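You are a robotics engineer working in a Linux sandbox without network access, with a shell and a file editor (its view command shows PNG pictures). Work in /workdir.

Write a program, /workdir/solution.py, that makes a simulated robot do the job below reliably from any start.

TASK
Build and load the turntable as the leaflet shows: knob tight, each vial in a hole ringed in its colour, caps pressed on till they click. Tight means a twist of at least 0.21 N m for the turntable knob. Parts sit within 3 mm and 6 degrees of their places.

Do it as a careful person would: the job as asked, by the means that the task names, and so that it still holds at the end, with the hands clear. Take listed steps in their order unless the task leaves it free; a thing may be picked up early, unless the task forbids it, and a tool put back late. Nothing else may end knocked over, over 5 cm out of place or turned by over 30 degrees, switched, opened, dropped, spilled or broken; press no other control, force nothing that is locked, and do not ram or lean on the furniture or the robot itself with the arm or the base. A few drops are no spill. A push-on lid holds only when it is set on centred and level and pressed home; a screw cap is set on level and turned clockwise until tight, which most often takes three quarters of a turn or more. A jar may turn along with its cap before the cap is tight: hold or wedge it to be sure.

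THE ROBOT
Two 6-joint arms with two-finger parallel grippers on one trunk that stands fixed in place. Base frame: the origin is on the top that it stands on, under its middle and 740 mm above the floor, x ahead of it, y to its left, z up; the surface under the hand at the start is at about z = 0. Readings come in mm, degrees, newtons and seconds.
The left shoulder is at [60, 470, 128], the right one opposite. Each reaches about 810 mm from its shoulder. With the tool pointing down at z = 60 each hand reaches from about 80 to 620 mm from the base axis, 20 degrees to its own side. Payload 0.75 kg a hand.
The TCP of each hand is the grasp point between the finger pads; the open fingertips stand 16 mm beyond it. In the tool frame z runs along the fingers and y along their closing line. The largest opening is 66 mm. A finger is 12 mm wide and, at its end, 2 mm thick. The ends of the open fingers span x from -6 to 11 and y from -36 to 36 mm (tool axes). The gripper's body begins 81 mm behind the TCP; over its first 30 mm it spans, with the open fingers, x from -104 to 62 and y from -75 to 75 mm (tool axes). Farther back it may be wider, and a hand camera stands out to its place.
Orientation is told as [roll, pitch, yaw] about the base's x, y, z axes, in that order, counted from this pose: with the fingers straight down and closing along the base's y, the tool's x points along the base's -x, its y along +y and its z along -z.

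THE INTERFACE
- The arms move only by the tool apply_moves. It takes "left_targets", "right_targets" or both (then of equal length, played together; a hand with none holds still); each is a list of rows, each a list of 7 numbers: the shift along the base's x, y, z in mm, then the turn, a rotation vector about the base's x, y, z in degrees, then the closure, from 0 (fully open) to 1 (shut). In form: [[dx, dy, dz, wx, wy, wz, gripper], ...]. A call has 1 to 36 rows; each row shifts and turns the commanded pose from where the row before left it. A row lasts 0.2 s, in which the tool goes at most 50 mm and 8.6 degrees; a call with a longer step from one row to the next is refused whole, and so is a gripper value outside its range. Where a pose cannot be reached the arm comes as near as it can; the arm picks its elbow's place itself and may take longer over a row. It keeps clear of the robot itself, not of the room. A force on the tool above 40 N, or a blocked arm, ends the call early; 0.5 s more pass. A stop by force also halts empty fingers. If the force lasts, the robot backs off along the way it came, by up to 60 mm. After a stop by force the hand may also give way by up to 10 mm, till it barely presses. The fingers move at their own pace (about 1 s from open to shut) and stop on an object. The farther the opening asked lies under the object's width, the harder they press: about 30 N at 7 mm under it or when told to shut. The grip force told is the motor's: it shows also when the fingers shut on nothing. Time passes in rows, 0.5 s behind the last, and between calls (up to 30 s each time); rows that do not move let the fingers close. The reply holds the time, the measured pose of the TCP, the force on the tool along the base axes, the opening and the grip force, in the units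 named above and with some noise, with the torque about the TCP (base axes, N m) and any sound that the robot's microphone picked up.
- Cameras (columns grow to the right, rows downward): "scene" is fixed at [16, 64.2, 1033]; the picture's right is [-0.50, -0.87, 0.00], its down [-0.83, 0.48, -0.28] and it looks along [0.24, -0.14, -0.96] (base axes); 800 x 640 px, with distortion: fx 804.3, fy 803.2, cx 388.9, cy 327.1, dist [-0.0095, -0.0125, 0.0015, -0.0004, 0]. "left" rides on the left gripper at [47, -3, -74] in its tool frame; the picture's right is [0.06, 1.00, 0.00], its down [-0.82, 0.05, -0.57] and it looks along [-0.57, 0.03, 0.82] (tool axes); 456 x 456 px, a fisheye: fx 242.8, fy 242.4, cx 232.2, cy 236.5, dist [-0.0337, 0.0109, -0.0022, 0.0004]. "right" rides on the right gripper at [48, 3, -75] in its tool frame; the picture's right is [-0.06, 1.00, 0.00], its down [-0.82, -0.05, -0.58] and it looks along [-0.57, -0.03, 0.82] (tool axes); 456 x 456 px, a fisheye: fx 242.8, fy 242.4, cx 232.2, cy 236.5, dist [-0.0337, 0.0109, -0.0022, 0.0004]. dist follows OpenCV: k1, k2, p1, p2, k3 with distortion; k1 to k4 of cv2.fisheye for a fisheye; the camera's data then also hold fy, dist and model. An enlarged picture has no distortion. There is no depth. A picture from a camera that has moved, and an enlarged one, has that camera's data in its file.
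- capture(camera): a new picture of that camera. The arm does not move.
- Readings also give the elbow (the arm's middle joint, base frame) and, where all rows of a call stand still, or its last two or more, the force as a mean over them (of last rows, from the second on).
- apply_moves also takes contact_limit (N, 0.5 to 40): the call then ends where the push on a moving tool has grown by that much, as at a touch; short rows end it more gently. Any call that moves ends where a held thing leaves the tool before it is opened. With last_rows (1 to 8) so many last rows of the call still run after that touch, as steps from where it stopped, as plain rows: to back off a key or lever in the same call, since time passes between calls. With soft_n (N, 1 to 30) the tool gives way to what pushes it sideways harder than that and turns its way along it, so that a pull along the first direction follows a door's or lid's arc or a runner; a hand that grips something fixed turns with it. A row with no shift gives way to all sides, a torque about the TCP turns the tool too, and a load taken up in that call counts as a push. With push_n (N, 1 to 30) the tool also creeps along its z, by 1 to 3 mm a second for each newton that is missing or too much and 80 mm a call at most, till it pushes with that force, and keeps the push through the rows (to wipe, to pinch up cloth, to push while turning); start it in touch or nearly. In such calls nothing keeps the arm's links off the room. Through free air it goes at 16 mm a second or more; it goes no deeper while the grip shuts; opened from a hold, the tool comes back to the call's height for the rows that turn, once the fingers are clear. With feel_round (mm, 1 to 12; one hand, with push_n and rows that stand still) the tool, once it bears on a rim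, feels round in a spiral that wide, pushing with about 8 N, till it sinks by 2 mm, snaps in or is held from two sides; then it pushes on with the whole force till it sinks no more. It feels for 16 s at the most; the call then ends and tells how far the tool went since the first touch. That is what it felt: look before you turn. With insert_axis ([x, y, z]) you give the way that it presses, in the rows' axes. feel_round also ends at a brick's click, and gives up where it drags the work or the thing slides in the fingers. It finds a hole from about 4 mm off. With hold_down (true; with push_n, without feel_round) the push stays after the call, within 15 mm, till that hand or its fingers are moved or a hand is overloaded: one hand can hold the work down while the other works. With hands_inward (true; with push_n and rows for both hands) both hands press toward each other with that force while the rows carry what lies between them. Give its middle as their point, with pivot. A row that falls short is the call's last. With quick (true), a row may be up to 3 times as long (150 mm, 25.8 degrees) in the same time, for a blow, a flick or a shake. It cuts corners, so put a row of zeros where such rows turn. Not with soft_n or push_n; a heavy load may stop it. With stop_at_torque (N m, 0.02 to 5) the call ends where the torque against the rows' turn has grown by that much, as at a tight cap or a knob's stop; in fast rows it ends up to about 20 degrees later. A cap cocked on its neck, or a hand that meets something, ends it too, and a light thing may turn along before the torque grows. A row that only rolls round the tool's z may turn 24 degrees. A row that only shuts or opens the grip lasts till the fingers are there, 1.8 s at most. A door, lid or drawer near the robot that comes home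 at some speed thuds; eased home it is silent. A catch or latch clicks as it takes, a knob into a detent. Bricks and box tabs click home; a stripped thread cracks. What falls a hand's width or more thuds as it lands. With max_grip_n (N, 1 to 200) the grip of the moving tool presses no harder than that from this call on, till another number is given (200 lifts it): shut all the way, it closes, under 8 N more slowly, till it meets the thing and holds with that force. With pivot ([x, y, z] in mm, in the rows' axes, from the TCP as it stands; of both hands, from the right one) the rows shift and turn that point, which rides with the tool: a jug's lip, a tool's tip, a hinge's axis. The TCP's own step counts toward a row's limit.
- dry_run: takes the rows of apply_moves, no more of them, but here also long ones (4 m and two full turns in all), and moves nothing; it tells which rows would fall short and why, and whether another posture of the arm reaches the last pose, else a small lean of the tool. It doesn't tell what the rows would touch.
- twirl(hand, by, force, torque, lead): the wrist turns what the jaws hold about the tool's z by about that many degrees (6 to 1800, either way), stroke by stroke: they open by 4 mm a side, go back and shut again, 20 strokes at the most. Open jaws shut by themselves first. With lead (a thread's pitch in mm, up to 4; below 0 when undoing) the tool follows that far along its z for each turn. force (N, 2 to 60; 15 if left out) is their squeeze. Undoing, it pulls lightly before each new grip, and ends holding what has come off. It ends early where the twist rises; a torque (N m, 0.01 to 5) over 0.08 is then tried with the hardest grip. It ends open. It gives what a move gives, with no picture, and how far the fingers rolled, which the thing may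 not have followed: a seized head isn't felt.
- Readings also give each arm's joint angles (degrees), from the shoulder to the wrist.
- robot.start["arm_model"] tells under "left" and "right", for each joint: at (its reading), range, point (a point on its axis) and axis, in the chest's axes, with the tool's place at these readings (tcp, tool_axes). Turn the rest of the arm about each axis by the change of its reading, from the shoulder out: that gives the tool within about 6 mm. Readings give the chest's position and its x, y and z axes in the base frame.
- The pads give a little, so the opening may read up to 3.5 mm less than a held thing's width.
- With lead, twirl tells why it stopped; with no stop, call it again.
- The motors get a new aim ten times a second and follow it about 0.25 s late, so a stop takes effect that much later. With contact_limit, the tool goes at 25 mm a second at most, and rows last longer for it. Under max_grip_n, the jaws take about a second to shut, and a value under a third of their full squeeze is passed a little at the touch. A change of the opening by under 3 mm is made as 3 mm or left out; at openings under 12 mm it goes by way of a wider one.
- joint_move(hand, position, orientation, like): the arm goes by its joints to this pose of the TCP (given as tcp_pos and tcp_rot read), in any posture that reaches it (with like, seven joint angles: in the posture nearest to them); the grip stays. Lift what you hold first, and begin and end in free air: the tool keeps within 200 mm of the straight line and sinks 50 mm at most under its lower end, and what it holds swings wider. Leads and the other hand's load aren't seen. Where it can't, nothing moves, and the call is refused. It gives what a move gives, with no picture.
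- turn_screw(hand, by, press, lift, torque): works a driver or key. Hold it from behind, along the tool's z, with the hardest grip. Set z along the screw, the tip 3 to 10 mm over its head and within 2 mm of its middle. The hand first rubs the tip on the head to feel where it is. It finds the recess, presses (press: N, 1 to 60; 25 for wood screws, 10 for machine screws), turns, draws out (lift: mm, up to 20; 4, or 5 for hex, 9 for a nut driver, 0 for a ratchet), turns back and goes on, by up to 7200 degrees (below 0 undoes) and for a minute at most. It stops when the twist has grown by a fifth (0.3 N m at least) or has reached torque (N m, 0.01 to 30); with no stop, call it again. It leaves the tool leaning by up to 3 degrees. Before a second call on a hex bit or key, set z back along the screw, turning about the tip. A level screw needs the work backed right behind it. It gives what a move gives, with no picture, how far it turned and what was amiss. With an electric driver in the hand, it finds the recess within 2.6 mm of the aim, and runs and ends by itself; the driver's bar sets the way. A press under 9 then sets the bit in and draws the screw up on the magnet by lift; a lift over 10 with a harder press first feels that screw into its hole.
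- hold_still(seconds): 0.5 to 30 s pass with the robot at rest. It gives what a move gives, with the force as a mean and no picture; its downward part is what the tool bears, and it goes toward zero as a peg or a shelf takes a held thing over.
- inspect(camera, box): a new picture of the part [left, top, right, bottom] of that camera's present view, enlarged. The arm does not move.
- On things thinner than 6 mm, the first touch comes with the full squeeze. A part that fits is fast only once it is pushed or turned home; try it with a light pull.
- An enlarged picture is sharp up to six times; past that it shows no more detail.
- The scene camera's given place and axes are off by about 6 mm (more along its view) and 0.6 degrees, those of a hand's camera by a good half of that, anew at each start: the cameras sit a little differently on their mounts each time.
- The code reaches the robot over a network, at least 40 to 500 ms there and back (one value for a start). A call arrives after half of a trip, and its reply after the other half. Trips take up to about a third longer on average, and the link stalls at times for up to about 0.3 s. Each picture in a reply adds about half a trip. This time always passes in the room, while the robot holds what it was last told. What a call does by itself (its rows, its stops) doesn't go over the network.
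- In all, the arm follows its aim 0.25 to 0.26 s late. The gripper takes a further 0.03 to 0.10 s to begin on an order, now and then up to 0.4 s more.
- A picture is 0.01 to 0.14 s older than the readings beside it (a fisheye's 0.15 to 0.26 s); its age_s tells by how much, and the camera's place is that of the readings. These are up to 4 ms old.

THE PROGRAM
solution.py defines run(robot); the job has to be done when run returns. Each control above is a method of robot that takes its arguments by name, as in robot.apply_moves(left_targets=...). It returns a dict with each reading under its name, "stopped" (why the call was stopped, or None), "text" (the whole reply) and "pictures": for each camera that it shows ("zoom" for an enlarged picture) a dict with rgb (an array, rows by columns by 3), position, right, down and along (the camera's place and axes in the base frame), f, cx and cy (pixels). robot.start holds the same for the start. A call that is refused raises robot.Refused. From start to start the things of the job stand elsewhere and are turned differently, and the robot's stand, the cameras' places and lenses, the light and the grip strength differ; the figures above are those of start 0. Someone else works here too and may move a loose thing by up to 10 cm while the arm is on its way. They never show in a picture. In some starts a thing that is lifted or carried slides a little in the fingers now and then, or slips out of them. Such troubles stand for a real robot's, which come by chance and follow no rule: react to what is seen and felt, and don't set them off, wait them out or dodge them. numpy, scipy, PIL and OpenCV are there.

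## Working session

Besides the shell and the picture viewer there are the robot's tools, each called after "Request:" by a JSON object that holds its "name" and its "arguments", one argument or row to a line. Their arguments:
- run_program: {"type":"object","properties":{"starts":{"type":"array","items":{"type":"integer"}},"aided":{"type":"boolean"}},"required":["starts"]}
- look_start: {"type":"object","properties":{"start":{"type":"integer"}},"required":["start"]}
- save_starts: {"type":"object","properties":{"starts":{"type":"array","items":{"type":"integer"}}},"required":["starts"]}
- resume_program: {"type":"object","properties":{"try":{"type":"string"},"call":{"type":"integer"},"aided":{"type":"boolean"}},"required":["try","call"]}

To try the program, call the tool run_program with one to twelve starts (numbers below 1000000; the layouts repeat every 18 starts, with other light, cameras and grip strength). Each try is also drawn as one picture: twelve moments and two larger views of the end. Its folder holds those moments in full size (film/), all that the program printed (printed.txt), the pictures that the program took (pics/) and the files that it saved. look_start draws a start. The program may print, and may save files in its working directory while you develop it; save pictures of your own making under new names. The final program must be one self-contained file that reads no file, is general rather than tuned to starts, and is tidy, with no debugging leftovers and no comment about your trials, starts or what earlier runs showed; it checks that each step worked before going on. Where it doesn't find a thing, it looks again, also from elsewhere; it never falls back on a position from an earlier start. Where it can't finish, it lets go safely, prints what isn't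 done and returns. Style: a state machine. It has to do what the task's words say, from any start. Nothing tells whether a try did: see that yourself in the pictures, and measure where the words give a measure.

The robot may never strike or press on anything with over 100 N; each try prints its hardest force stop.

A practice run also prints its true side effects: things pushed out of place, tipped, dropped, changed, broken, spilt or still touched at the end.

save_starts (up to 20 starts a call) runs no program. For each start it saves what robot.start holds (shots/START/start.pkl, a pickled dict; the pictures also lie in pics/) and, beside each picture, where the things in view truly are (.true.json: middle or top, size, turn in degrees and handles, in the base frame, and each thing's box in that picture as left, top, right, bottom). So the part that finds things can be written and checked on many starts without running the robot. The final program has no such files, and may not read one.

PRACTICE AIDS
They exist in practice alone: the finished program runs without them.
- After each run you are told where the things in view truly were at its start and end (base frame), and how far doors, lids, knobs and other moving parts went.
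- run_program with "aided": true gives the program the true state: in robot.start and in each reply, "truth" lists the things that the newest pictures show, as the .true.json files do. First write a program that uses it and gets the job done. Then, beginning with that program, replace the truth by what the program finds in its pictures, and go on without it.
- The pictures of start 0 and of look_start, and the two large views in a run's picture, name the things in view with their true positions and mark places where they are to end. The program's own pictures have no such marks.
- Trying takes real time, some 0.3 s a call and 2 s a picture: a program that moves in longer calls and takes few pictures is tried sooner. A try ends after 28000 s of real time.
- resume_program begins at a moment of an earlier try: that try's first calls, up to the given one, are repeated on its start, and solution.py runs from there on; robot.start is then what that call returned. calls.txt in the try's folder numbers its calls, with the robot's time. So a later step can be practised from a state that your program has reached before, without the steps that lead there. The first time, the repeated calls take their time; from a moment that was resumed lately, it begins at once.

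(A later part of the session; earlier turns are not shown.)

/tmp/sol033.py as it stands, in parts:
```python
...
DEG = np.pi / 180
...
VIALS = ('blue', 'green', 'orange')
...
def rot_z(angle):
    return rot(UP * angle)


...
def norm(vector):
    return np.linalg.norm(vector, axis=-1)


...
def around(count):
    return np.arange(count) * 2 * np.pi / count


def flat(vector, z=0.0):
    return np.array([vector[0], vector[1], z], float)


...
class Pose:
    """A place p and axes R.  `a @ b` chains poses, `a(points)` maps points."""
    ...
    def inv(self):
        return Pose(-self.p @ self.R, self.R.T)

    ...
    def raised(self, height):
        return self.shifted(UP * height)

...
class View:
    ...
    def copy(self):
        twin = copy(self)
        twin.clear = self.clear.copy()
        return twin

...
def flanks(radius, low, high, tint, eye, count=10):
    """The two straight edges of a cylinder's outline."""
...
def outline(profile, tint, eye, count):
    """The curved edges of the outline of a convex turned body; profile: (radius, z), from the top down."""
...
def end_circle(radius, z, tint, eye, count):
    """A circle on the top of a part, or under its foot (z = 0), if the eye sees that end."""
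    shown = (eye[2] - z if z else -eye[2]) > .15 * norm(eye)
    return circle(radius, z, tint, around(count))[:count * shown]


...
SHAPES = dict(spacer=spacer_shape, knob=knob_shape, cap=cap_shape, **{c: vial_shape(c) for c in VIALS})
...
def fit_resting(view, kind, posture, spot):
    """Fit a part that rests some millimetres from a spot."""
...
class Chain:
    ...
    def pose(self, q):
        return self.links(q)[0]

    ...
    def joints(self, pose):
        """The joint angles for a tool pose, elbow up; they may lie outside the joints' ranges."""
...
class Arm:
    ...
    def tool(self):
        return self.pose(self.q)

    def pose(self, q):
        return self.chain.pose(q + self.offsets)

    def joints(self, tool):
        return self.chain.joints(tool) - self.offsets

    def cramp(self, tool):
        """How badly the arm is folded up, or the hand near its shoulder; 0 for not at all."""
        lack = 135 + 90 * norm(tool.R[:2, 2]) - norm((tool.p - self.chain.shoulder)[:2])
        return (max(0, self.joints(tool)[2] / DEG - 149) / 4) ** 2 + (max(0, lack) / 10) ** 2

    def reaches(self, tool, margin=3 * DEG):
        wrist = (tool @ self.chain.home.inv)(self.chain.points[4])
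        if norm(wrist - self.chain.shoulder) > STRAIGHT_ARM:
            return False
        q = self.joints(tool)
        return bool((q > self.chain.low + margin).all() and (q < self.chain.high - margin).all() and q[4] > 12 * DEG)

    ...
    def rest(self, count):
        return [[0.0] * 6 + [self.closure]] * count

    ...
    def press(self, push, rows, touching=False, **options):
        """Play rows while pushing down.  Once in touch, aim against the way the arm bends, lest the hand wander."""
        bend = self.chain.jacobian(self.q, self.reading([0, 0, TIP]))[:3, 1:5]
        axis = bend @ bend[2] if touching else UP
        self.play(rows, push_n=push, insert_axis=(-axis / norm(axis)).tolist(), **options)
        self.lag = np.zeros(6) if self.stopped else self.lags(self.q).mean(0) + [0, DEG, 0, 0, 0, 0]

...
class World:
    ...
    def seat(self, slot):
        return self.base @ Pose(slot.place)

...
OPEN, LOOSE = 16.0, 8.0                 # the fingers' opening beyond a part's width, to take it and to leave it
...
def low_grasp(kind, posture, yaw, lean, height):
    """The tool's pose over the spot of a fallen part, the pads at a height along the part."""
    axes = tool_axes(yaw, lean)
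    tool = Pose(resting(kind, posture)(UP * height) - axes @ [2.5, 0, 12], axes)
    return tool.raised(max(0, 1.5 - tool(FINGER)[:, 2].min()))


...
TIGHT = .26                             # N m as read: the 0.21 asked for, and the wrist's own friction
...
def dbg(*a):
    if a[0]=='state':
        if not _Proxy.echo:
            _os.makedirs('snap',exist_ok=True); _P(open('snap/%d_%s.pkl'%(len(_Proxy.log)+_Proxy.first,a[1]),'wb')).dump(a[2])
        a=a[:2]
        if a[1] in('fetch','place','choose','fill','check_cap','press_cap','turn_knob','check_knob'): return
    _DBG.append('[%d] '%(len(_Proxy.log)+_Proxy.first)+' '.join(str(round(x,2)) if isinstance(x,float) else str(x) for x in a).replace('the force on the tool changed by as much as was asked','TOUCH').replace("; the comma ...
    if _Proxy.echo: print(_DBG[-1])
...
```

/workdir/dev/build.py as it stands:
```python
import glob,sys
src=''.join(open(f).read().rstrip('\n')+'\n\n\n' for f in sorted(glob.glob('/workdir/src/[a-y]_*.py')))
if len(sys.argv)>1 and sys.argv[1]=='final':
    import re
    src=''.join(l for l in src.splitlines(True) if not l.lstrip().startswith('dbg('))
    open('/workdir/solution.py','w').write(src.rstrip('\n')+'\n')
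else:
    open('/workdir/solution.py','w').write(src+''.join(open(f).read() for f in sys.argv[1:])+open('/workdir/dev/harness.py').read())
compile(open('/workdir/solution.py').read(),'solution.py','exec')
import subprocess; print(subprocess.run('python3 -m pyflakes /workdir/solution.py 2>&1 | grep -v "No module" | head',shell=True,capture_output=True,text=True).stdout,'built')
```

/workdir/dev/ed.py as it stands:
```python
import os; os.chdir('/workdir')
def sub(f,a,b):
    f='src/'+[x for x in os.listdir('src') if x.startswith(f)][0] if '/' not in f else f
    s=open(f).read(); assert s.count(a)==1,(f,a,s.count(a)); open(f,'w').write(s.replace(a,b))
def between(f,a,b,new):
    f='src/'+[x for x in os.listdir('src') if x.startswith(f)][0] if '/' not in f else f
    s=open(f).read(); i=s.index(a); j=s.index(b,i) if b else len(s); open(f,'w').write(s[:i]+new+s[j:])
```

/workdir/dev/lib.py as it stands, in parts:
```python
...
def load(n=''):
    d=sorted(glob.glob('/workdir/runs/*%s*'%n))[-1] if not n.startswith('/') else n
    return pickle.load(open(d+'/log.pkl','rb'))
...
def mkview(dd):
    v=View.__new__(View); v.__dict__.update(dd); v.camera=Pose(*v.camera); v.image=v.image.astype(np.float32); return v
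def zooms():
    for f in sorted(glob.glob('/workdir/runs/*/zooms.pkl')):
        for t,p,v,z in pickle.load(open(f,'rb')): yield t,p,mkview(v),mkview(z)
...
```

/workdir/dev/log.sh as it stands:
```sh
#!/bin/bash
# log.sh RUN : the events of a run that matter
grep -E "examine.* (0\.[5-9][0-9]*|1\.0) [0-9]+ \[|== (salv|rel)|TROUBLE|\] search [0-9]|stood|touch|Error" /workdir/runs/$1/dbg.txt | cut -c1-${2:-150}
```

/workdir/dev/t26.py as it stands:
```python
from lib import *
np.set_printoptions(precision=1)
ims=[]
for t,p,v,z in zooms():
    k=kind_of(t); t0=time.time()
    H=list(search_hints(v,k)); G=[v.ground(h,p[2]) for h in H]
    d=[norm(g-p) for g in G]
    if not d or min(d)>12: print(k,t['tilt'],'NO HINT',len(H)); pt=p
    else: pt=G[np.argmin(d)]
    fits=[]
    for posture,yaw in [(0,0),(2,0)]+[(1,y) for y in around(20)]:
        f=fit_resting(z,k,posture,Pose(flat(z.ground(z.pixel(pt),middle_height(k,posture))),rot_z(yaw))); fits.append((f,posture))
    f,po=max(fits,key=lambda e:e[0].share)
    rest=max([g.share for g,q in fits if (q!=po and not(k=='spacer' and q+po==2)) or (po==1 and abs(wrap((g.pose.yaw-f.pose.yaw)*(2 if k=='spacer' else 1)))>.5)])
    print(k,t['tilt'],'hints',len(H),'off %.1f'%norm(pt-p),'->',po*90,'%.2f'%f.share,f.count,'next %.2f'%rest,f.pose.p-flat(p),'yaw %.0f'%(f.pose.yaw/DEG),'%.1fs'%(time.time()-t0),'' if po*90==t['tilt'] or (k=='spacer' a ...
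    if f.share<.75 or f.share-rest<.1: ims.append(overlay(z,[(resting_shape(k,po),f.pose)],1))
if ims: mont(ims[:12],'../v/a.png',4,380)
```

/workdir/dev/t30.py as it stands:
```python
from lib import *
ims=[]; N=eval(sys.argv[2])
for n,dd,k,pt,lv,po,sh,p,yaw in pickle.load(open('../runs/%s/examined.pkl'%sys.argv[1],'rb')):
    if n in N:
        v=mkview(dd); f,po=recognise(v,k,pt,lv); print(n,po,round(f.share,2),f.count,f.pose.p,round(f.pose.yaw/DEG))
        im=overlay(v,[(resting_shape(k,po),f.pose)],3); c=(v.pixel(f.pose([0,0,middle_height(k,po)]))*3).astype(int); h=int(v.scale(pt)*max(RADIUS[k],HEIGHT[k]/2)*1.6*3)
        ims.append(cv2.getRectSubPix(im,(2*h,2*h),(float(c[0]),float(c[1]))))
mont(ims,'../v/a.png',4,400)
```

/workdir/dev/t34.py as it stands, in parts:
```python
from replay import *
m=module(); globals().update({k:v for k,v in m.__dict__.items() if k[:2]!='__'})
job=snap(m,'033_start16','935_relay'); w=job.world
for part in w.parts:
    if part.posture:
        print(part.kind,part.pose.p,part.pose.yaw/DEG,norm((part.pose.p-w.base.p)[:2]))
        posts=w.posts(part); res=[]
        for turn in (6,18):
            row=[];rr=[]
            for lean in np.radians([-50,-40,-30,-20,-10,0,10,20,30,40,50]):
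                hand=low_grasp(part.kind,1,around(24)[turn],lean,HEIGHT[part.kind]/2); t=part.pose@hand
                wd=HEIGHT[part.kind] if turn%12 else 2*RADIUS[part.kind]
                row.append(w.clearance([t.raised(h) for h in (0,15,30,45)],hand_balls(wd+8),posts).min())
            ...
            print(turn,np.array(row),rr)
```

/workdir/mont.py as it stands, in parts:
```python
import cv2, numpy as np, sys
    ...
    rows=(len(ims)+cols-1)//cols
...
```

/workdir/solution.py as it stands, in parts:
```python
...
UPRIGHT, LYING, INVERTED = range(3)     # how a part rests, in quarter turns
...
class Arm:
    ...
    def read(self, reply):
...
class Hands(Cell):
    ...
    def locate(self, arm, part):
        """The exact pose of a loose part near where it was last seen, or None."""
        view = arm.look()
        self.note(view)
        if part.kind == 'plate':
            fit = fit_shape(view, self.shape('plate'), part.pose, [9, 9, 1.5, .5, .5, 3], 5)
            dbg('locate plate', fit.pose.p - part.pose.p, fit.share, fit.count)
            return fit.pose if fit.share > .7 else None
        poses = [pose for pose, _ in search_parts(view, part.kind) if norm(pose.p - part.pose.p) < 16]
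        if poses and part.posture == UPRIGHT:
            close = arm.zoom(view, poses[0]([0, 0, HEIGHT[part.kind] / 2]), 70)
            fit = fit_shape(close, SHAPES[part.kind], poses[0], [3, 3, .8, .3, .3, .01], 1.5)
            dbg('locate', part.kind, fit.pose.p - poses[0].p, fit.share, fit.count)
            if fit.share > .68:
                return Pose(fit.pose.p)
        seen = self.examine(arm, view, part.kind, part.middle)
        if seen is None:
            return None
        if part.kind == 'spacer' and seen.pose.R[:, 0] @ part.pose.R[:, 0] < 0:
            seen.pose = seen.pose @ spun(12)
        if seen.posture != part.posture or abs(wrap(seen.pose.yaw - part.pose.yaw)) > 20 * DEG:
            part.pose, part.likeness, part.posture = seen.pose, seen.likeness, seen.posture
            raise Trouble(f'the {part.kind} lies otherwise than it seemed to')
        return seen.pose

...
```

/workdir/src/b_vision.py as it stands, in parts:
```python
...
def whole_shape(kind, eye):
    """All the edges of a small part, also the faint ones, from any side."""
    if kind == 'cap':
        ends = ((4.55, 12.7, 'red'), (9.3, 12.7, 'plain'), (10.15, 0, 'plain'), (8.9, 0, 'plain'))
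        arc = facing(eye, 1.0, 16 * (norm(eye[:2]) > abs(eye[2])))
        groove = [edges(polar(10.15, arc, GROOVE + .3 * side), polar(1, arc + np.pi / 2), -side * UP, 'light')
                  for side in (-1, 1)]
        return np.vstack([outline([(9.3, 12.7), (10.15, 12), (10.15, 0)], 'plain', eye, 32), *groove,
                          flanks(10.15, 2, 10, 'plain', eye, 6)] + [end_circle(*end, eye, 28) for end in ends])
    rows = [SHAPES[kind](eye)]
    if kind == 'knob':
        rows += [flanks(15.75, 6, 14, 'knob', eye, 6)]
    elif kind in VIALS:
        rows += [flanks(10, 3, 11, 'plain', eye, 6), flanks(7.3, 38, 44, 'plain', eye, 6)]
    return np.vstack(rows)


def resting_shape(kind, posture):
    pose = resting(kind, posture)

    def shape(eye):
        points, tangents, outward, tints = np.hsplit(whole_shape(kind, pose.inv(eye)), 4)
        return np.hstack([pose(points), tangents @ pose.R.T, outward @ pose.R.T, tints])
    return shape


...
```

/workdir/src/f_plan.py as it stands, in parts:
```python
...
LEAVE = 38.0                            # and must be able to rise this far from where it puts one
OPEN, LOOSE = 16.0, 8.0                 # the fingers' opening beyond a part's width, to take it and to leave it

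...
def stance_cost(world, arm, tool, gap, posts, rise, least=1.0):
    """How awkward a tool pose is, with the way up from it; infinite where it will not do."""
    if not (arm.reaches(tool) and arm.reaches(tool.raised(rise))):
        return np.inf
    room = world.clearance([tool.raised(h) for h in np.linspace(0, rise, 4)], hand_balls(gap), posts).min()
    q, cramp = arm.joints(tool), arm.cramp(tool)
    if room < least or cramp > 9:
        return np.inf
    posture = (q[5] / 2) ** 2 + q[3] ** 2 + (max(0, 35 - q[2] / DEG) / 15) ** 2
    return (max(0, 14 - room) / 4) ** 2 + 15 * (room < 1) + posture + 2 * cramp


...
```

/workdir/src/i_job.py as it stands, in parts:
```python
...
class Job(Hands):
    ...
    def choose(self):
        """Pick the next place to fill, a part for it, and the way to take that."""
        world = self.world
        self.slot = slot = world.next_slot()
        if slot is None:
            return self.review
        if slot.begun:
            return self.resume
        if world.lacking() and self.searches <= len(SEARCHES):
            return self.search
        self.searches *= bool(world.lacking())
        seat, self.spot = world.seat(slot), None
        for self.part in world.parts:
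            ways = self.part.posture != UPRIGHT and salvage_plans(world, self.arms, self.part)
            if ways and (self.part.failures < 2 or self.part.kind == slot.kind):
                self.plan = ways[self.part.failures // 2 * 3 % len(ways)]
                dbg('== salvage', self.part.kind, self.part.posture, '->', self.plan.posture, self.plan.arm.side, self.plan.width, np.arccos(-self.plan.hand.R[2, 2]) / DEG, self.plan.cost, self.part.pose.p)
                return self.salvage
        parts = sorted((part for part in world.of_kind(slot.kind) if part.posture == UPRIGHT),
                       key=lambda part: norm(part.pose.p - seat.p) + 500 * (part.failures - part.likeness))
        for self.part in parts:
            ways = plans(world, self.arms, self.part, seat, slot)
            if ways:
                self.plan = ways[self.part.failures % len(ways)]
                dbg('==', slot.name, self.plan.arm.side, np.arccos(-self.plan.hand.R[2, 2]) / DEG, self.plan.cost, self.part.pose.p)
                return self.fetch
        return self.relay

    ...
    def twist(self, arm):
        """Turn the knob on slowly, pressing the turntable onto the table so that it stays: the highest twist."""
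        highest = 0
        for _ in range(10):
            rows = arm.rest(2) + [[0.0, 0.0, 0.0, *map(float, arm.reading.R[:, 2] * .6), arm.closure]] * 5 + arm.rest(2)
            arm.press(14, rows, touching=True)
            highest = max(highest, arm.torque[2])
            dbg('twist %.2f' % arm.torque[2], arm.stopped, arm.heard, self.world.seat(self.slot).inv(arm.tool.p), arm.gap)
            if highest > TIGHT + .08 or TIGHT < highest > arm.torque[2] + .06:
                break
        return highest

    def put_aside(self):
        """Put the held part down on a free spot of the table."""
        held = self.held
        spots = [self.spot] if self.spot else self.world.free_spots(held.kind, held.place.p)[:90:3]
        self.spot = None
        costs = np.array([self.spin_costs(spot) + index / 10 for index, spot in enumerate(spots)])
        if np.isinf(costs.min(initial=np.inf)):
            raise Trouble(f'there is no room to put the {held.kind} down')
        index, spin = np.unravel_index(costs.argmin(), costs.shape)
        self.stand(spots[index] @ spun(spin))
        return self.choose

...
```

View /workdir/v/a.png

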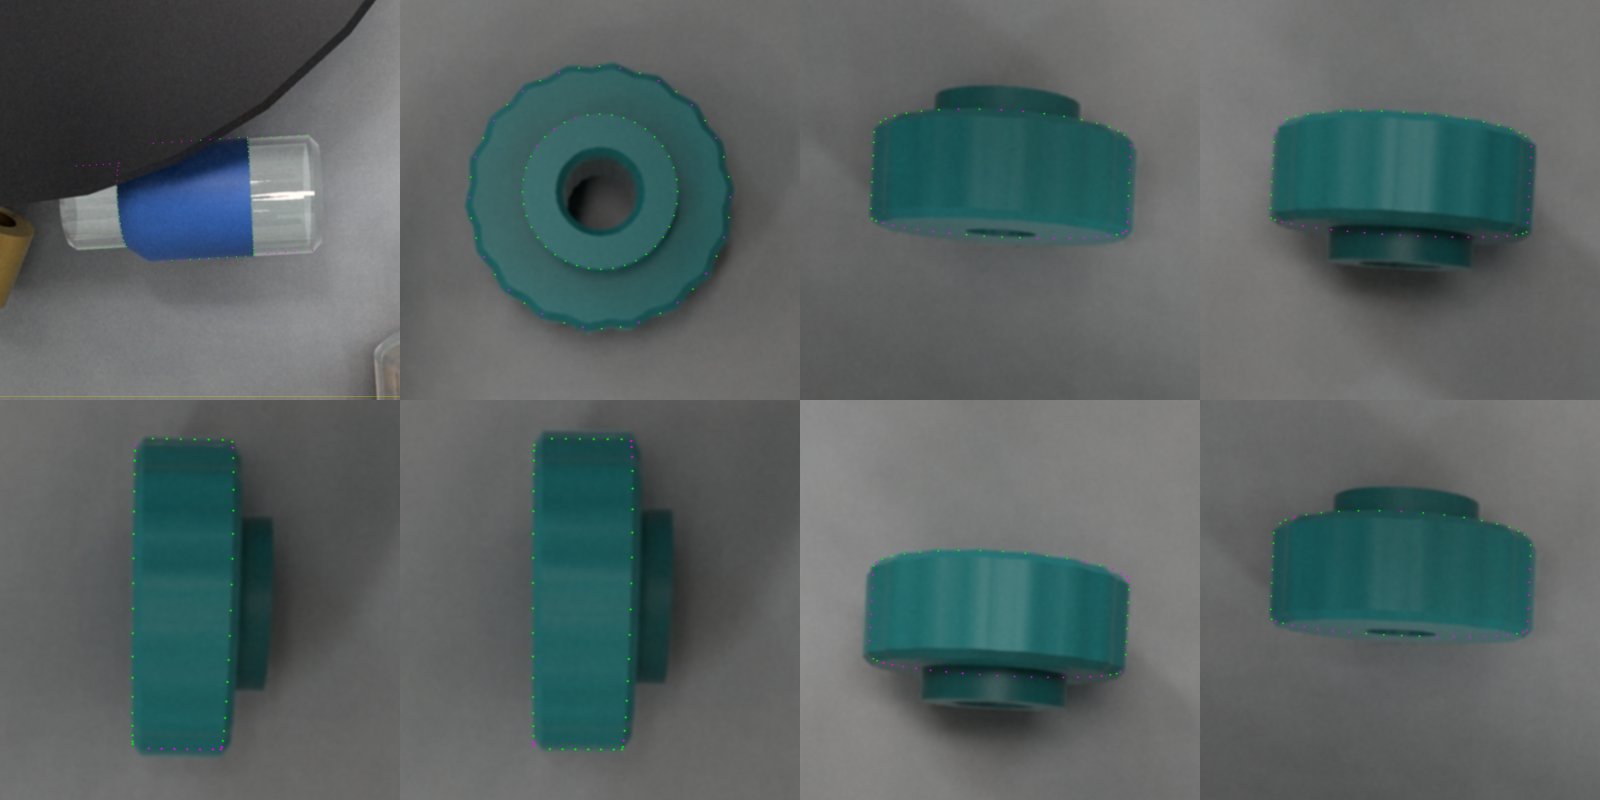

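```bash
cd /workdir/dev; cat > /tmp/e.py <<'E'
from ed import *
sub('b_',"        rows += [flanks(15.75, 6, 14, 'knob', eye, 6)]\n","""        boss = outline([(9, 4), (9, 0)], 'knob', eye, 40)
        side_on = norm(eye[:2]) > 3 * abs(eye[2])
        rows += [flanks(15.9, 6, 14, 'knob', eye, 6)] + [boss[boss[:, 2] < 1], flanks(9, .7, 2.5, 'knob', eye, 5)] * int(side_on)
""")
E
PYTHONPATH=. python3 /tmp/e.py; python3 t30.py 033_start16 597,602,616,621,626,629,634,639,642,647,655; cat >> t34.py <<'E'
        for lean in (19,27,34,40):
            t=part.pose@low_grasp('blue',1,around(24)[18],lean*DEG,22.5); a=job.arms[0]
            print(lean,a.reaches(t),a.reaches(t.raised(45)),np.degrees(a.joints(t)),np.degrees(a.joints(t.raised(45))),a.cramp(t))
E
python3 t34.py | tail -4
```

```text
597 2 0.64 92 [ 101.34  155.89    0.38] 0
602 2 0.76 80 [ 101.31  155.60    0.51] 0
616 1 0.58 81 [ 129.32  182.32    0.21] -165
621 1 0.49 83 [ 129.83  182.46    0.29] -163
626 1 0.79 80 [ 129.88  182.12    0.01] -165
629 1 0.62 81 [129.20 182.17  -0.00] -165
634 1 0.49 83 [129.90 182.26  -0.58] -164
639 1 0.79 80 [130.03 181.70  -0.05] -165
642 1 0.57 81 [ 129.09  182.32    0.23] -165
647 1 0.48 83 [130.17 182.16  -0.67] -164
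655 1 0.59 81 [ 129.27  182.37    0.11] -165
19 True False [ 52.9  58.0  36.8  18.1  87.0 -92.1] [ 52.9  57.8  28.7  18.1  95.0 -89.4] 0.0
27 True False [ 50.3  59.1  36.9  26.1  87.7 -95.5] [ 50.3  58.3  29.8  26.1  94.7 -91.9] 0.0
34 True False [ 48.1  60.6  36.3  32.9  89.0 -98.2] [ 48.1  59.4  30.1  32.9  95.1 -94.1] 0.0
40 True False [  46.4   62.4   35.3   38.6   90.4 -100.2] [ 46.4  60.8  29.9  38.8  95.8 -95.7] 0.0
```

```bash
cd /workdir/dev; cat > t35.py <<'E'
from lib import *
import lib
E=[(mkview(e[1]),e) for e in pickle.load(open('../runs/033_start16/examined.pkl','rb')) if e[2]=='knob' and e[0] in(597,602,616,621,626,629,634,639,647)]
Z=[(z,t,p) for t,p,v,z in zooms() if 'knob' in t['name']]
def mk(R,rt,ch,zl,rb):
    def ws(kind,eye):
        boss = outline([(rb, 4), (rb, 0)], 'knob', eye, 40); side_on = norm(eye[:2]) > 3 * abs(eye[2])
        return np.vstack([outline([(rt,16),(R,16-ch),(R,zl+ch),(rt,zl)],'knob',eye,40),end_circle(4.3, 16, 'dark', eye, 40), end_circle(rb, 0, 'plain', eye, 40),flanks(R,6,14,'knob',eye,6)]+[boss[boss[:, 2] < 1], flanks(rb, .7, 2.5, 'knob', eye, 5)] * int(side_on))
    return ws
def score(x):
    lib.whole_shape=mk(*x)
    a=[fit_resting(v,'knob',2 if e[0]<610 else 1,Pose([101.3,155.8,0]) if e[0]<610 else Pose([129.8,182,0],rot_z(-165*DEG))).share for v,e in E]
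    b=[fit_resting(z,'knob',t['tilt']//90,Pose(flat(p))).share for z,t,p in Z]
    return np.mean(a+b),np.array(a),np.array(b)
x=np.array([15.9,15.2,.8,4.5,9]); best=score(x)[0]
for it in range(2):
  for i in range(5):
    for d in (-.4,-.2,.2,.4):
        y=x.copy(); y[i]+=d; s=score(y)[0]
        if s>best: best,x=s,y
print(x,score(x))
E
python3 t35.py
```

```text
[ 16.10  15.20   1.00   4.10   9.00] (np.float64(0.7897818811477797), array([ 0.70,  0.76,  0.83,  0.61,  0.97,  0.84,  0.63,  0.95,  0.64]), array([ 0.84,  0.71,  0.90,  0.86,  0.87,  0.74]))
```

```bash
cd /workdir/dev; cat > /tmp/e.py <<'E'
from ed import *
between('b_',"    rows = [SHAPES[kind](eye)]\n","def resting_shape",'''    if kind == 'knob':
        boss, side_on = outline([(9, 4), (9, 0)], 'knob', eye, 40), int(norm(eye[:2]) > 3 * abs(eye[2]))
        return np.vstack([outline([(15.2, 16), (16.1, 15), (16.1, 5.1), (15.2, 4.1)], 'knob', eye, 40),
                          flanks(16.1, 6, 14, 'knob', eye, 6), end_circle(4.3, 16, 'dark', eye, 40),
                          end_circle(9, 0, 'plain', eye, 40)]
                         + [boss[boss[:, 2] < 1], flanks(9, .7, 2.5, 'knob', eye, 5)] * side_on)
    glass = [flanks(10, 3, 11, 'plain', eye, 6), flanks(7.3, 38, 44, 'plain', eye, 6)]
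    return np.vstack([SHAPES[kind](eye)] + glass * (kind in VIALS))


''')
between('i_',"        highest = 0\n","    def put_aside",'''        highest, level = 0, arm.tool.p[2]
        for _ in range(10):
            rows = arm.rest(2) + [[0.0, 0.0, 0.0, *map(float, arm.reading.R[:, 2] * .6), arm.closure]] * 5 + arm.rest(2)
            arm.press(14, rows, touching=True)
            dbg('twist %.2f' % arm.torque[2], arm.stopped, arm.heard, self.world.seat(self.slot).inv(arm.tool.p), arm.gap)
            if arm.tool.p[2] < level - 3:       # the pads slide down toward the hub, which would feel tight
                break
            highest = max(highest, arm.torque[2])
            if highest > TIGHT + .08 or highest > max(.15, arm.torque[2] + .06):
                break
        return highest

''')
sub('i_',"            if ways and (self.part.failures < 2 or self.part.kind == slot.kind):","            if ways and (self.part.kind == slot.kind or self.part.failures < 3 and ways[0].cost < BRUSH + 10):")
sub('f_',"15 * (room < 1)","BRUSH * (room < 1)")
sub('f_',"OPEN, LOOSE = 16.0, 8.0 ","BRUSH = 15.0                            # what it costs that the hand may brush past something\nOPEN, LOOSE = 16.0, 8.0 ")
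E
PYTHONPATH=. python3 /tmp/e.py; python3 t30.py 033_start16 597,602,616,621,626,629,634,639,642,647,655; python3 t26.py | grep ^knob | cut -c1-90; cd ..; python3 dev/build.py
```

```text
597 2 0.71 92 [ 101.34  155.85    0.20] 0
602 2 0.76 80 [ 101.31  155.62    0.30] 0
616 1 0.83 81 [ 129.35  182.20    0.20] -165
621 1 0.61 83 [ 130.03  182.47    0.23] -165
626 1 0.96 80 [129.94 182.00  -0.17] -165
629 1 0.84 81 [129.23 182.05  -0.03] -165
634 1 0.61 83 [ 130.00  182.56    0.24] -165
639 1 0.96 80 [129.99 181.91  -0.03] -165
642 1 0.81 81 [ 129.11  182.20    0.29] -165
647 1 0.63 83 [ 130.30  182.50    0.28] -165
655 1 0.85 81 [ 129.30  182.28    0.10] -165
knob 0 hints 1 off 2.0 -> 0 0.84 80 next 0.25 [ 0.2 -2.3 -0.0] yaw -0 0.8s 
knob 0 hints 1 off 0.7 -> 0 0.71 92 next 0.32 [ 1.3 -1.1 -0.1] yaw 0 0.8s 
knob 0 hints 1 off 2.2 -> 0 0.90 92 next 0.25 [ 0.0 -1.7  0.8] yaw 0 0.9s 
knob 180 hints 1 off 0.8 -> 180 0.86 80 next 0.41 [ 0.6 -1.1  0.0] yaw -0 0.8s 
knob 180 hints 1 off 1.1 -> 180 0.87 92 next 0.39 [ 1.0  0.4 -0.1] yaw -0 0.8s 
knob 180 hints 1 off 1.4 -> 180 0.75 92 next 0.57 [ 0.3 -0.2  0.2] yaw -0 0.8s 
 built
```

```bash
cd /workdir/dev; cat > /tmp/e.py <<'E'
from ed import *
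sub('h_',"        if poses and part.posture == UPRIGHT:\n","        if poses and part.posture == UPRIGHT and part.kind != 'knob':       # a knob looks much the same upside down\n")
E
PYTHONPATH=. python3 /tmp/e.py; cd ..; python3 dev/build.py; cp solution.py /tmp/sol034.py; python3 -c "
exec(open('solution.py').read()); print('ok')"
```

```text
 built
ok
```

```bash
cd /workdir; ls; ls runs | tail -8; wc -l src/* solution.py; diff solution.py /tmp/sol034.py && echo same
```

```text
bak
dev
mont.py
pics
runs
shots
solution.py
src
start0
v
026_start8
027_start16
028_start8
029_start8
030_start16
031_start8
032_start16
033_start16
   143 src/a_head.py
   553 src/b_vision.py
    60 src/c_chain.py
   233 src/d_arm.py
   203 src/e_world.py
   166 src/f_plan.py
   179 src/g_survey.py
   302 src/h_skills.py
   333 src/i_job.py
  2225 solution.py
  4397 total
same
```

Request:
{"name": "run_program", "arguments": {
  "starts": [11,18,19,20,21,22]
}}

```text
start 11: the program ran to its end; ended at 1762 s after 877 calls; force stops 0; side effects: none; picture: runs/034_start11/film.png
truly, at the start (base frame, mm): turntable base middle [274.0, -37.0, 35.0], turned 7.0 degrees; brass spacer middle [95.0, -52.0, 8.0], turned -152.0 degrees; brass spacer middle [416.0, -20.0, 8.0], turned 121.0 degrees; brass spacer middle [96.0, 305.0, 8.0], turned 142.0 degrees; hole plate middle [366.0, 192.0, 9.0], turned -59.0 degrees; blue banded vial middle [416.0, -142.0, 23.0], turned -85.0 degrees; orange banded vial middle [189.0, -335.0, 23.0], turned 62.0 degrees; green banded vial middle [554.0, -229.0, 23.0], turned -1.0 degrees; orange banded vial middle [270.0, -301.0, 23.0], turned 24.0 degrees; green banded vial middle [112.0, -108.0, 23.0], turned -104.0 degrees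; blue banded vial middle [330.0, -375.0, 23.0], turned 28.0 degrees; turntable knob middle [123.0, 42.0, 8.0], turned -136.0 degrees; snap cap middle [563.0, -343.0, 6.0], turned 11.0 degrees; snap cap middle [277.0, -227.0, 6.0], turned -44.0 degrees; snap cap middle [457.0, -14.0, 6.0], turned 88.0 degrees; snap cap middle [320.0, -256.0, 6.0], turned -179.0 degrees
truly, at the end (base frame, mm): turntable base middle [274.0, -37.0, 35.0], turned 7.0 degrees; brass spacer middle [270.0, -4.0, 32.0], turned -150.0 degrees; hole plate middle [274.0, -38.0, 49.0], turned 7.0 degrees; blue banded vial middle [283.0, -99.0, 47.0], turned -62.0 degrees; orange banded vial middle [312.0, 12.0, 47.0], turned 72.0 degrees; green banded vial middle [267.0, 24.0, 47.0], turned 37.0 degrees; orange banded vial middle [323.0, -75.0, 47.0], turned 47.0 degrees; green banded vial middle [336.0, -29.0, 47.0], turned -126.0 degrees; blue banded vial middle [225.0, 0.0, 47.0], turned 54.0 degrees; turntable knob middle [274.0, -37.0, 66.0], turned -167.0 degrees; snap cap middle [563.0, -343.0, 6.0], turned 11.0 degrees; snap cap middle [312.0, 12.0, 67.0], turned -39.0 degrees; snap cap middle [336.0, -29.0, 68.0], turned 84.0 degrees; snap cap middle [267.0, 24.0, 67.0], turned -111.0 degrees; snap cap middle [323.0, -75.0, 68.0], turned -50.0 degrees; snap cap middle [225.0, 0.0, 67.0], turned 34.0 degrees
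fetch: the orange is not where it was
place: the hand cannot bring the cap in hole 1 to its place
place: the hand cannot bring the cap in hole 1 to its place
place: the hand cannot bring the cap in hole 1 to its place
place: the hand cannot bring the cap in hole 1 to its place
place: the hand cannot bring the cap in hole 1 to its place
place: the hand cannot bring the cap in hole 1 to its place
place: the hand cannot bring the cap in hole 1 to its place
place: the hand cannot bring the cap in hole 1 to its place
place: the hand cannot bring the cap in hole 1 to its place
Not done: cap in hole 1
calls 877 real 794

start 18: the program ran to its end; ended at 1438 s after 681 calls; force stops 0; side effects: none; picture: runs/034_start18/film.png
truly, at the start (base frame, mm): turntable base middle [352.0, -14.0, 35.0], turned -102.0 degrees; brass spacer middle [212.0, 227.0, 8.0], turned -121.0 degrees; brass spacer middle [219.0, 154.0, 8.0], turned -11.0 degrees; brass spacer middle [89.0, -3.0, 8.0], turned -9.0 degrees; hole plate middle [357.0, 211.0, 9.0], turned 168.0 degrees; blue banded vial middle [481.0, -348.0, 23.0], turned -125.0 degrees; orange banded vial middle [186.0, -111.0, 23.0], turned -65.0 degrees; green banded vial middle [99.0, -313.0, 23.0], turned 150.0 degrees; orange banded vial middle [187.0, -183.0, 23.0], turned 112.0 degrees; green banded vial middle [255.0, -219.0, 23.0], turned 102.0 degrees; blue banded vial middle [203.0, -375.0, 23.0], turned 137.0 degrees; turntable knob middle [211.0, 77.0, 8.0], turned 159.0 degrees; snap cap middle [224.0, -268.0, 6.0], turned -34.0 degrees; snap cap middle [143.0, -297.0, 6.0], turned -138.0 degrees; snap cap middle [322.0, -450.0, 6.0], turned -2.0 degrees; snap cap middle [63.0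, -65.0, 6.0], turned -33.0 degrees
truly, at the end (base frame, mm): turntable base middle [353.0, -16.0, 35.0], turned -104.0 degrees; hole plate middle [353.0, -17.0, 49.0], turned -105.0 degrees; blue banded vial middle [293.0, -1.0, 47.0], turned -79.0 degrees; orange banded vial middle [299.0, -48.0, 47.0], turned -79.0 degrees; green banded vial middle [413.0, -32.0, 47.0], turned 86.0 degrees; orange banded vial middle [383.0, -70.0, 47.0], turned 97.0 degrees; green banded vial middle [337.0, -76.0, 47.0], turned 115.0 degrees; blue banded vial middle [407.0, 15.0, 47.0], turned -89.0 degrees; turntable knob middle [353.0, -16.0, 66.0], turned 117.0 degrees; snap cap middle [300.0, -48.0, 68.0], turned -19.0 degrees; snap cap middle [383.0, -70.0, 67.0], turned -153.0 degrees; snap cap middle [407.0, 15.0, 68.0], turned 57.0 degrees; snap cap middle [337.0, -76.0, 67.0], turned -59.0 degrees; snap cap middle [293.0, -1.0, 67.0], turned -141.0 degrees; snap cap middle [413.0, -32.0, 67.0], turned 25.0 degrees; black indicator electrode middle [321.0, 460.0, 56.0], turned -90.0 degrees
place: the hand cannot bring the vial in hole 5 to its place
The turntable is built and loaded.
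calls 681 real 630

start 19: the program ran to its end; ended at 1229 s after 667 calls; force stops 0; side effects: none; picture: runs/034_start19/film.png
truly, at the start (base frame, mm): turntable base middle [347.0, -35.0, 35.0], turned -91.0 degrees; brass spacer middle [338.0, 389.0, 8.0], turned 104.0 degrees; brass spacer middle [149.0, 102.0, 8.0], turned -97.0 degrees; brass spacer middle [87.0, 181.0, 8.0], turned -164.0 degrees; hole plate middle [406.0, 209.0, 9.0], turned -94.0 degrees; blue banded vial middle [395.0, 89.0, 23.0], turned -93.0 degrees; orange banded vial middle [164.0, -362.0, 23.0], turned -57.0 degrees; green banded vial middle [474.0, -109.0, 23.0], turned 95.0 degrees; orange banded vial middle [102.0, -71.0, 23.0], turned -141.0 degrees; green banded vial middle [190.0, -128.0, 23.0], turned 161.0 degrees; blue banded vial middle [281.0, -187.0, 23.0], turned 153.0 degrees; turntable knob middle [247.0, 176.0, 8.0], turned -122.0 degrees; snap cap middle [493.0, -215.0, 6.0], turned 155.0 degrees; snap cap middle [462.0, -51.0, 6.0], turned -152.0 degrees; snap cap middle [315.0, -260.0, 6.0], turned 60.0 degrees; snap cap middle [170.0, -68.0, 6.0], turned -163.0 degrees
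truly, at the end (base frame, mm): turntable base middle [295.0, 1.0, 35.0], turned -95.0 degrees; hole plate middle [294.0, 1.0, 49.0], turned -95.0 degrees; blue banded vial middle [232.0, 7.0, 47.0], turned -114.0 degrees; orange banded vial middle [334.0, -46.0, 47.0], turned -48.0 degrees; green banded vial middle [356.0, -5.0, 47.0], turned 71.0 degrees; orange banded vial middle [247.0, -38.0, 47.0], turned -162.0 degrees; green banded vial middle [288.0, -61.0, 47.0], turned 155.0 degrees; blue banded vial middle [342.0, 41.0, 47.0], turned 180.0 degrees; turntable knob middle [295.0, 1.0, 66.0], turned -169.0 degrees; snap cap middle [356.0, -4.0, 68.0], turned -137.0 degrees; snap cap middle [334.0, -46.0, 67.0], turned -144.0 degrees; snap cap middle [288.0, -61.0, 67.0], turned 130.0 degrees; snap cap middle [232.0, 7.0, 67.0], turned -169.0 degrees; snap cap middle [247.0, -38.0, 67.0], turned -149.0 degrees; snap cap middle [342.0, 41.0, 67.0], turned -35.0 degrees; gas inlet tube middle [371.0, 470.0, 54.0], turned -90.0 degrees
The turntable is built and loaded.
calls 667 real 554

start 20: the program ran to its end; ended at 1742 s after 930 calls; force stops 0; side effects: none; picture: runs/034_start20/film.png
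truly, at the start (base frame, mm): turntable base middle [328.0, -26.0, 35.0], turned -4.0 degrees; brass spacer middle [232.0, -155.0, 8.0], turned -70.0 degrees; brass spacer middle [166.0, 45.0, 8.0], turned 168.0 degrees; brass spacer middle [178.0, 270.0, 8.0], turned 179.0 degrees; hole plate middle [338.0, 268.0, 9.0], turned -29.0 degrees; blue banded vial middle [162.0, -87.0, 23.0], turned -87.0 degrees; orange banded vial middle [316.0, -174.0, 23.0], turned -176.0 degrees; green banded vial middle [315.0, -344.0, 23.0], turned 90.0 degrees; orange banded vial middle [162.0, -375.0, 23.0], turned -179.0 degrees; green banded vial middle [631.0, -227.0, 23.0], turned -54.0 degrees; blue banded vial middle [172.0, -231.0, 23.0], turned 45.0 degrees; turntable knob middle [104.0, 134.0, 8.0], turned -85.0 degrees; snap cap middle [194.0, -34.0, 6.0], turned -3.0 degrees; snap cap middle [315.0, -302.0, 6.0], turned -5.0 degrees; snap cap middle [424.0, -144.0, 6.0], turned -19.0 degrees; snap cap middle [112.0, -229.0, 6.0], turned -59.0 degrees
truly, at the end (base frame, mm): turntable base middle [328.0, -28.0, 35.0], turned -6.0 degrees; hole plate middle [328.0, -28.0, 49.0], turned -5.0 degrees; blue banded vial middle [322.0, -91.0, 47.0], turned -109.0 degrees; orange banded vial middle [368.0, -76.0, 47.0], turned -167.0 degrees; green banded vial middle [334.0, 34.0, 47.0], turned 115.0 degrees; orange banded vial middle [376.0, 11.0, 47.0], turned -64.0 degrees; green banded vial middle [390.0, -34.0, 47.0], turned -29.0 degrees; blue banded vial middle [289.0, 21.0, 47.0], turned 42.0 degrees; turntable knob middle [328.0, -28.0, 66.0], turned -110.0 degrees; snap cap middle [368.0, -76.0, 67.0], turned 123.0 degrees; snap cap middle [334.0, 34.0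, 68.0], turned 37.0 degrees; snap cap middle [390.0, -34.0, 67.0], turned -10.0 degrees; snap cap middle [125.0, -236.0, 6.0], turned 78.0 degrees; snap cap middle [289.0, 21.0, 67.0], turned -3.0 degrees; snap cap middle [376.0, 12.0, 68.0], turned 4.0 degrees; rubber septum middle [319.0, 470.0, 35.0], turned -90.0 degrees
fetch: the orange is not where it was
place: the hand cannot bring the cap in hole 1 to its place
place: the hand cannot bring the cap in hole 1 to its place
place: the hand cannot bring the cap in hole 1 to its place
place: the hand cannot bring the cap in hole 1 to its place
place: the hand cannot bring the cap in hole 1 to its place
place: the hand cannot bring the cap in hole 1 to its place
place: the hand cannot bring the cap in hole 1 to its place
place: the hand cannot bring the cap in hole 1 to its place
place: the hand cannot bring the cap in hole 1 to its place
place: the right arm was stopped on its way
Not done: cap in hole 1
calls 930 real 798

start 21: the program ran to its end; ended at 1174 s after 648 calls; force stops 0; side effects: none; picture: runs/034_start21/film.png
truly, at the start (base frame, mm): turntable base middle [281.0, -23.0, 35.0], turned -88.0 degrees; brass spacer middle [222.0, 181.0, 8.0], turned -58.0 degrees; brass spacer middle [-13.0, 128.0, 8.0], turned 43.0 degrees; brass spacer middle [269.0, 99.0, 8.0], turned 136.0 degrees; hole plate middle [352.0, 225.0, 9.0], turned 7.0 degrees; blue banded vial middle [233.0, -186.0, 23.0], turned 134.0 degrees; orange banded vial middle [154.0, 149.0, 23.0], turned -12.0 degrees; green banded vial middle [93.0, -155.0, 23.0], turned -8.0 degrees; orange banded vial middle [366.0, -326.0, 23.0], turned 25.0 degrees; green banded vial middle [418.0, -90.0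, 23.0], turned -116.0 degrees; blue banded vial middle [142.0, -138.0, 23.0], turned 133.0 degrees; turntable knob middle [95.0, 284.0, 8.0], turned 117.0 degrees; snap cap middle [544.0, -183.0, 6.0], turned 23.0 degrees; snap cap middle [416.0, 14.0, 6.0], turned -166.0 degrees; snap cap middle [312.0, -321.0, 6.0], turned 160.0 degrees; snap cap middle [50.0, -104.0, 6.0], turned 61.0 degrees
truly, at the end (base frame, mm): turntable base middle [281.0, -23.0, 35.0], turned -88.0 degrees; hole plate middle [280.0, -23.0, 49.0], turned -88.0 degrees; blue banded vial middle [323.0, 22.0, 47.0], turned 135.0 degrees; orange banded vial middle [238.0, -68.0, 47.0], turned 20.0 degrees; green banded vial middle [343.0, -22.0, 47.0], turned -51.0 degrees; orange banded vial middle [325.0, -66.0, 47.0], turned 42.0 degrees; green banded vial middle [282.0, -85.0, 47.0], turned -85.0 degrees; blue banded vial middle [218.0, -26.0, 47.0], turned 121.0 degrees; turntable knob middle [281.0, -23.0, 66.0], turned 113.0 degrees; snap cap middle [325.0, -66.0, 67.0], turned 137.0 degrees; snap cap middle [238.0, -68.0, 67.0], turned -149.0 degrees; snap cap middle [282.0, -85.0, 67.0], turned 164.0 degrees; snap cap middle [343.0, -22.0, 67.0], turned 46.0 degrees; snap cap middle [218.0, -25.0, 68.0], turned -149.0 degrees; snap cap middle [323.0, 22.0, 67.0], turned -94.0 degrees; gas inlet tube middle [321.0, 520.0, 54.0], turned -90.0 degrees
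The turntable is built and loaded.
calls 648 real 540

start 22: the program ran to its end; ended at 1206 s after 691 calls; force stops 0; side effects: none; picture: runs/034_start22/film.png
truly, at the start (base frame, mm): turntable base middle [330.0, -90.0, 35.0], turned -79.0 degrees; brass spacer middle [78.0, -45.0, 8.0], turned 17.0 degrees; brass spacer middle [135.0, -211.0, 8.0], turned 44.0 degrees; brass spacer middle [93.0, 71.0, 8.0], turned -23.0 degrees; hole plate middle [374.0, 107.0, 9.0], turned -89.0 degrees; blue banded vial middle [474.0, -95.0, 23.0], turned 58.0 degrees; orange banded vial middle [589.0, -287.0, 23.0], turned 160.0 degrees; green banded vial middle [292.0, -231.0, 23.0], turned -145.0 degrees; orange banded vial middle [539.0, -276.0, 23.0], turned 164.0 degrees; green banded vial middle [130.0, -110.0, 23.0], turned -5.0 degrees; blue banded vial middle [318.0, -305.0, 23.0], turned 87.0 degrees; turntable knob middle [217.0, 228.0, 8.0], turned -29.0 degrees; snap cap middle [476.0, -49.0, 6.0], turned 106.0 degrees; snap cap middle [276.0, -475.0, 6.0], turned 153.0 degrees; snap cap middle [175.0, -263.0, 6.0], turned -133.0 degrees; snap cap middle [131.0, -306.0, 6.0], turned -155.0 degrees
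truly, at the end (base frame, mm): turntable base middle [323.0, -102.0, 35.0], turned -79.0 degrees; hole plate middle [323.0, -102.0, 49.0], turned -79.0 degrees; blue banded vial middle [358.0, -50.0, 47.0], turned 55.0 degrees; orange banded vial middle [375.0, -137.0, 47.0], turned -90.0 degrees; green banded vial middle [335.0, -162.0, 47.0], turned -108.0 degrees; orange banded vial middle [288.0, -153.0, 47.0], turned 145.0 degrees; green banded vial middle [384.0, -90.0, 47.0], turned -38.0 degrees; blue banded vial middle [263.0, -114.0, 47.0], turned 113.0 degrees; turntable knob middle [323.0, -102.0, 66.0], turned -51.0 degrees; snap cap middle [335.0, -162.0, 67.0], turned 115.0 degrees; snap cap middle [358.0, -50.0, 67.0], turned -149.0 degrees; snap cap middle [263.0, -114.0, 67.0], turned -137.0 degrees; snap cap middle [375.0, -137.0, 67.0], turned -174.0 degrees; snap cap middle [384.0, -90.0, 67.0], turned 100.0 degrees; snap cap middle [288.0, -153.0, 68.0], turned 131.0 degrees; electrode holder middle [345.0, 480.0, 17.0], turned -90.0 degrees
The turntable is built and loaded.
calls 691 real 561
```

```bash
cd /workdir; cat dev/log.sh; dev/log.sh 034_start11 | tail -60 | cut -c1-220
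```

```text
#!/bin/bash
# log.sh RUN : the events of a run that matter
grep -E "examine.* (0\.[5-9][0-9]*|1\.0) [0-9]+ \[|== (salv|rel)|TROUBLE|\] search [0-9]|stood|touch|Error" /workdir/runs/$1/dbg.txt | cut -c1-${2:-150}
[162] examine knob [117.8  43.8   8.0] 0 0.78 92 [117.5  43.4   1.1] 0.0
[330] TROUBLE the orange is not where it was   
[445] TROUBLE the hand cannot bring the cap in hole 1 to its place   
[451] stood [0.8 0.9 1.0] 0.5
[474] TROUBLE the hand cannot bring the cap in hole 1 to its place   
[480] stood [0.0 1.1 1.2] 0.62
[503] TROUBLE the hand cannot bring the cap in hole 1 to its place   
[509] stood [-1.4  2.8 -1.0] 0.28
[531] TROUBLE the hand cannot bring the cap in hole 1 to its place   
[537] stood [-1.3  5.9 -0.3] 0.47
[560] TROUBLE the hand cannot bring the cap in hole 1 to its place   
[566] stood [3.7 5.5 1.0] 0.83
[588] TROUBLE the hand cannot bring the cap in hole 1 to its place   
[594] stood [-0.0  1.1  1.1] 0.19
[616] TROUBLE the hand cannot bring the cap in hole 1 to its place   
[622] stood [-1.5  2.6 -0.6] 1.36
[644] TROUBLE the hand cannot bring the cap in hole 1 to its place   
[650] stood [-0.1 -0.1  0.9] 0.5
[674] TROUBLE the hand cannot bring the cap in hole 1 to its place   
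[680] stood [1.7 0.3 1.4] 0.54
```

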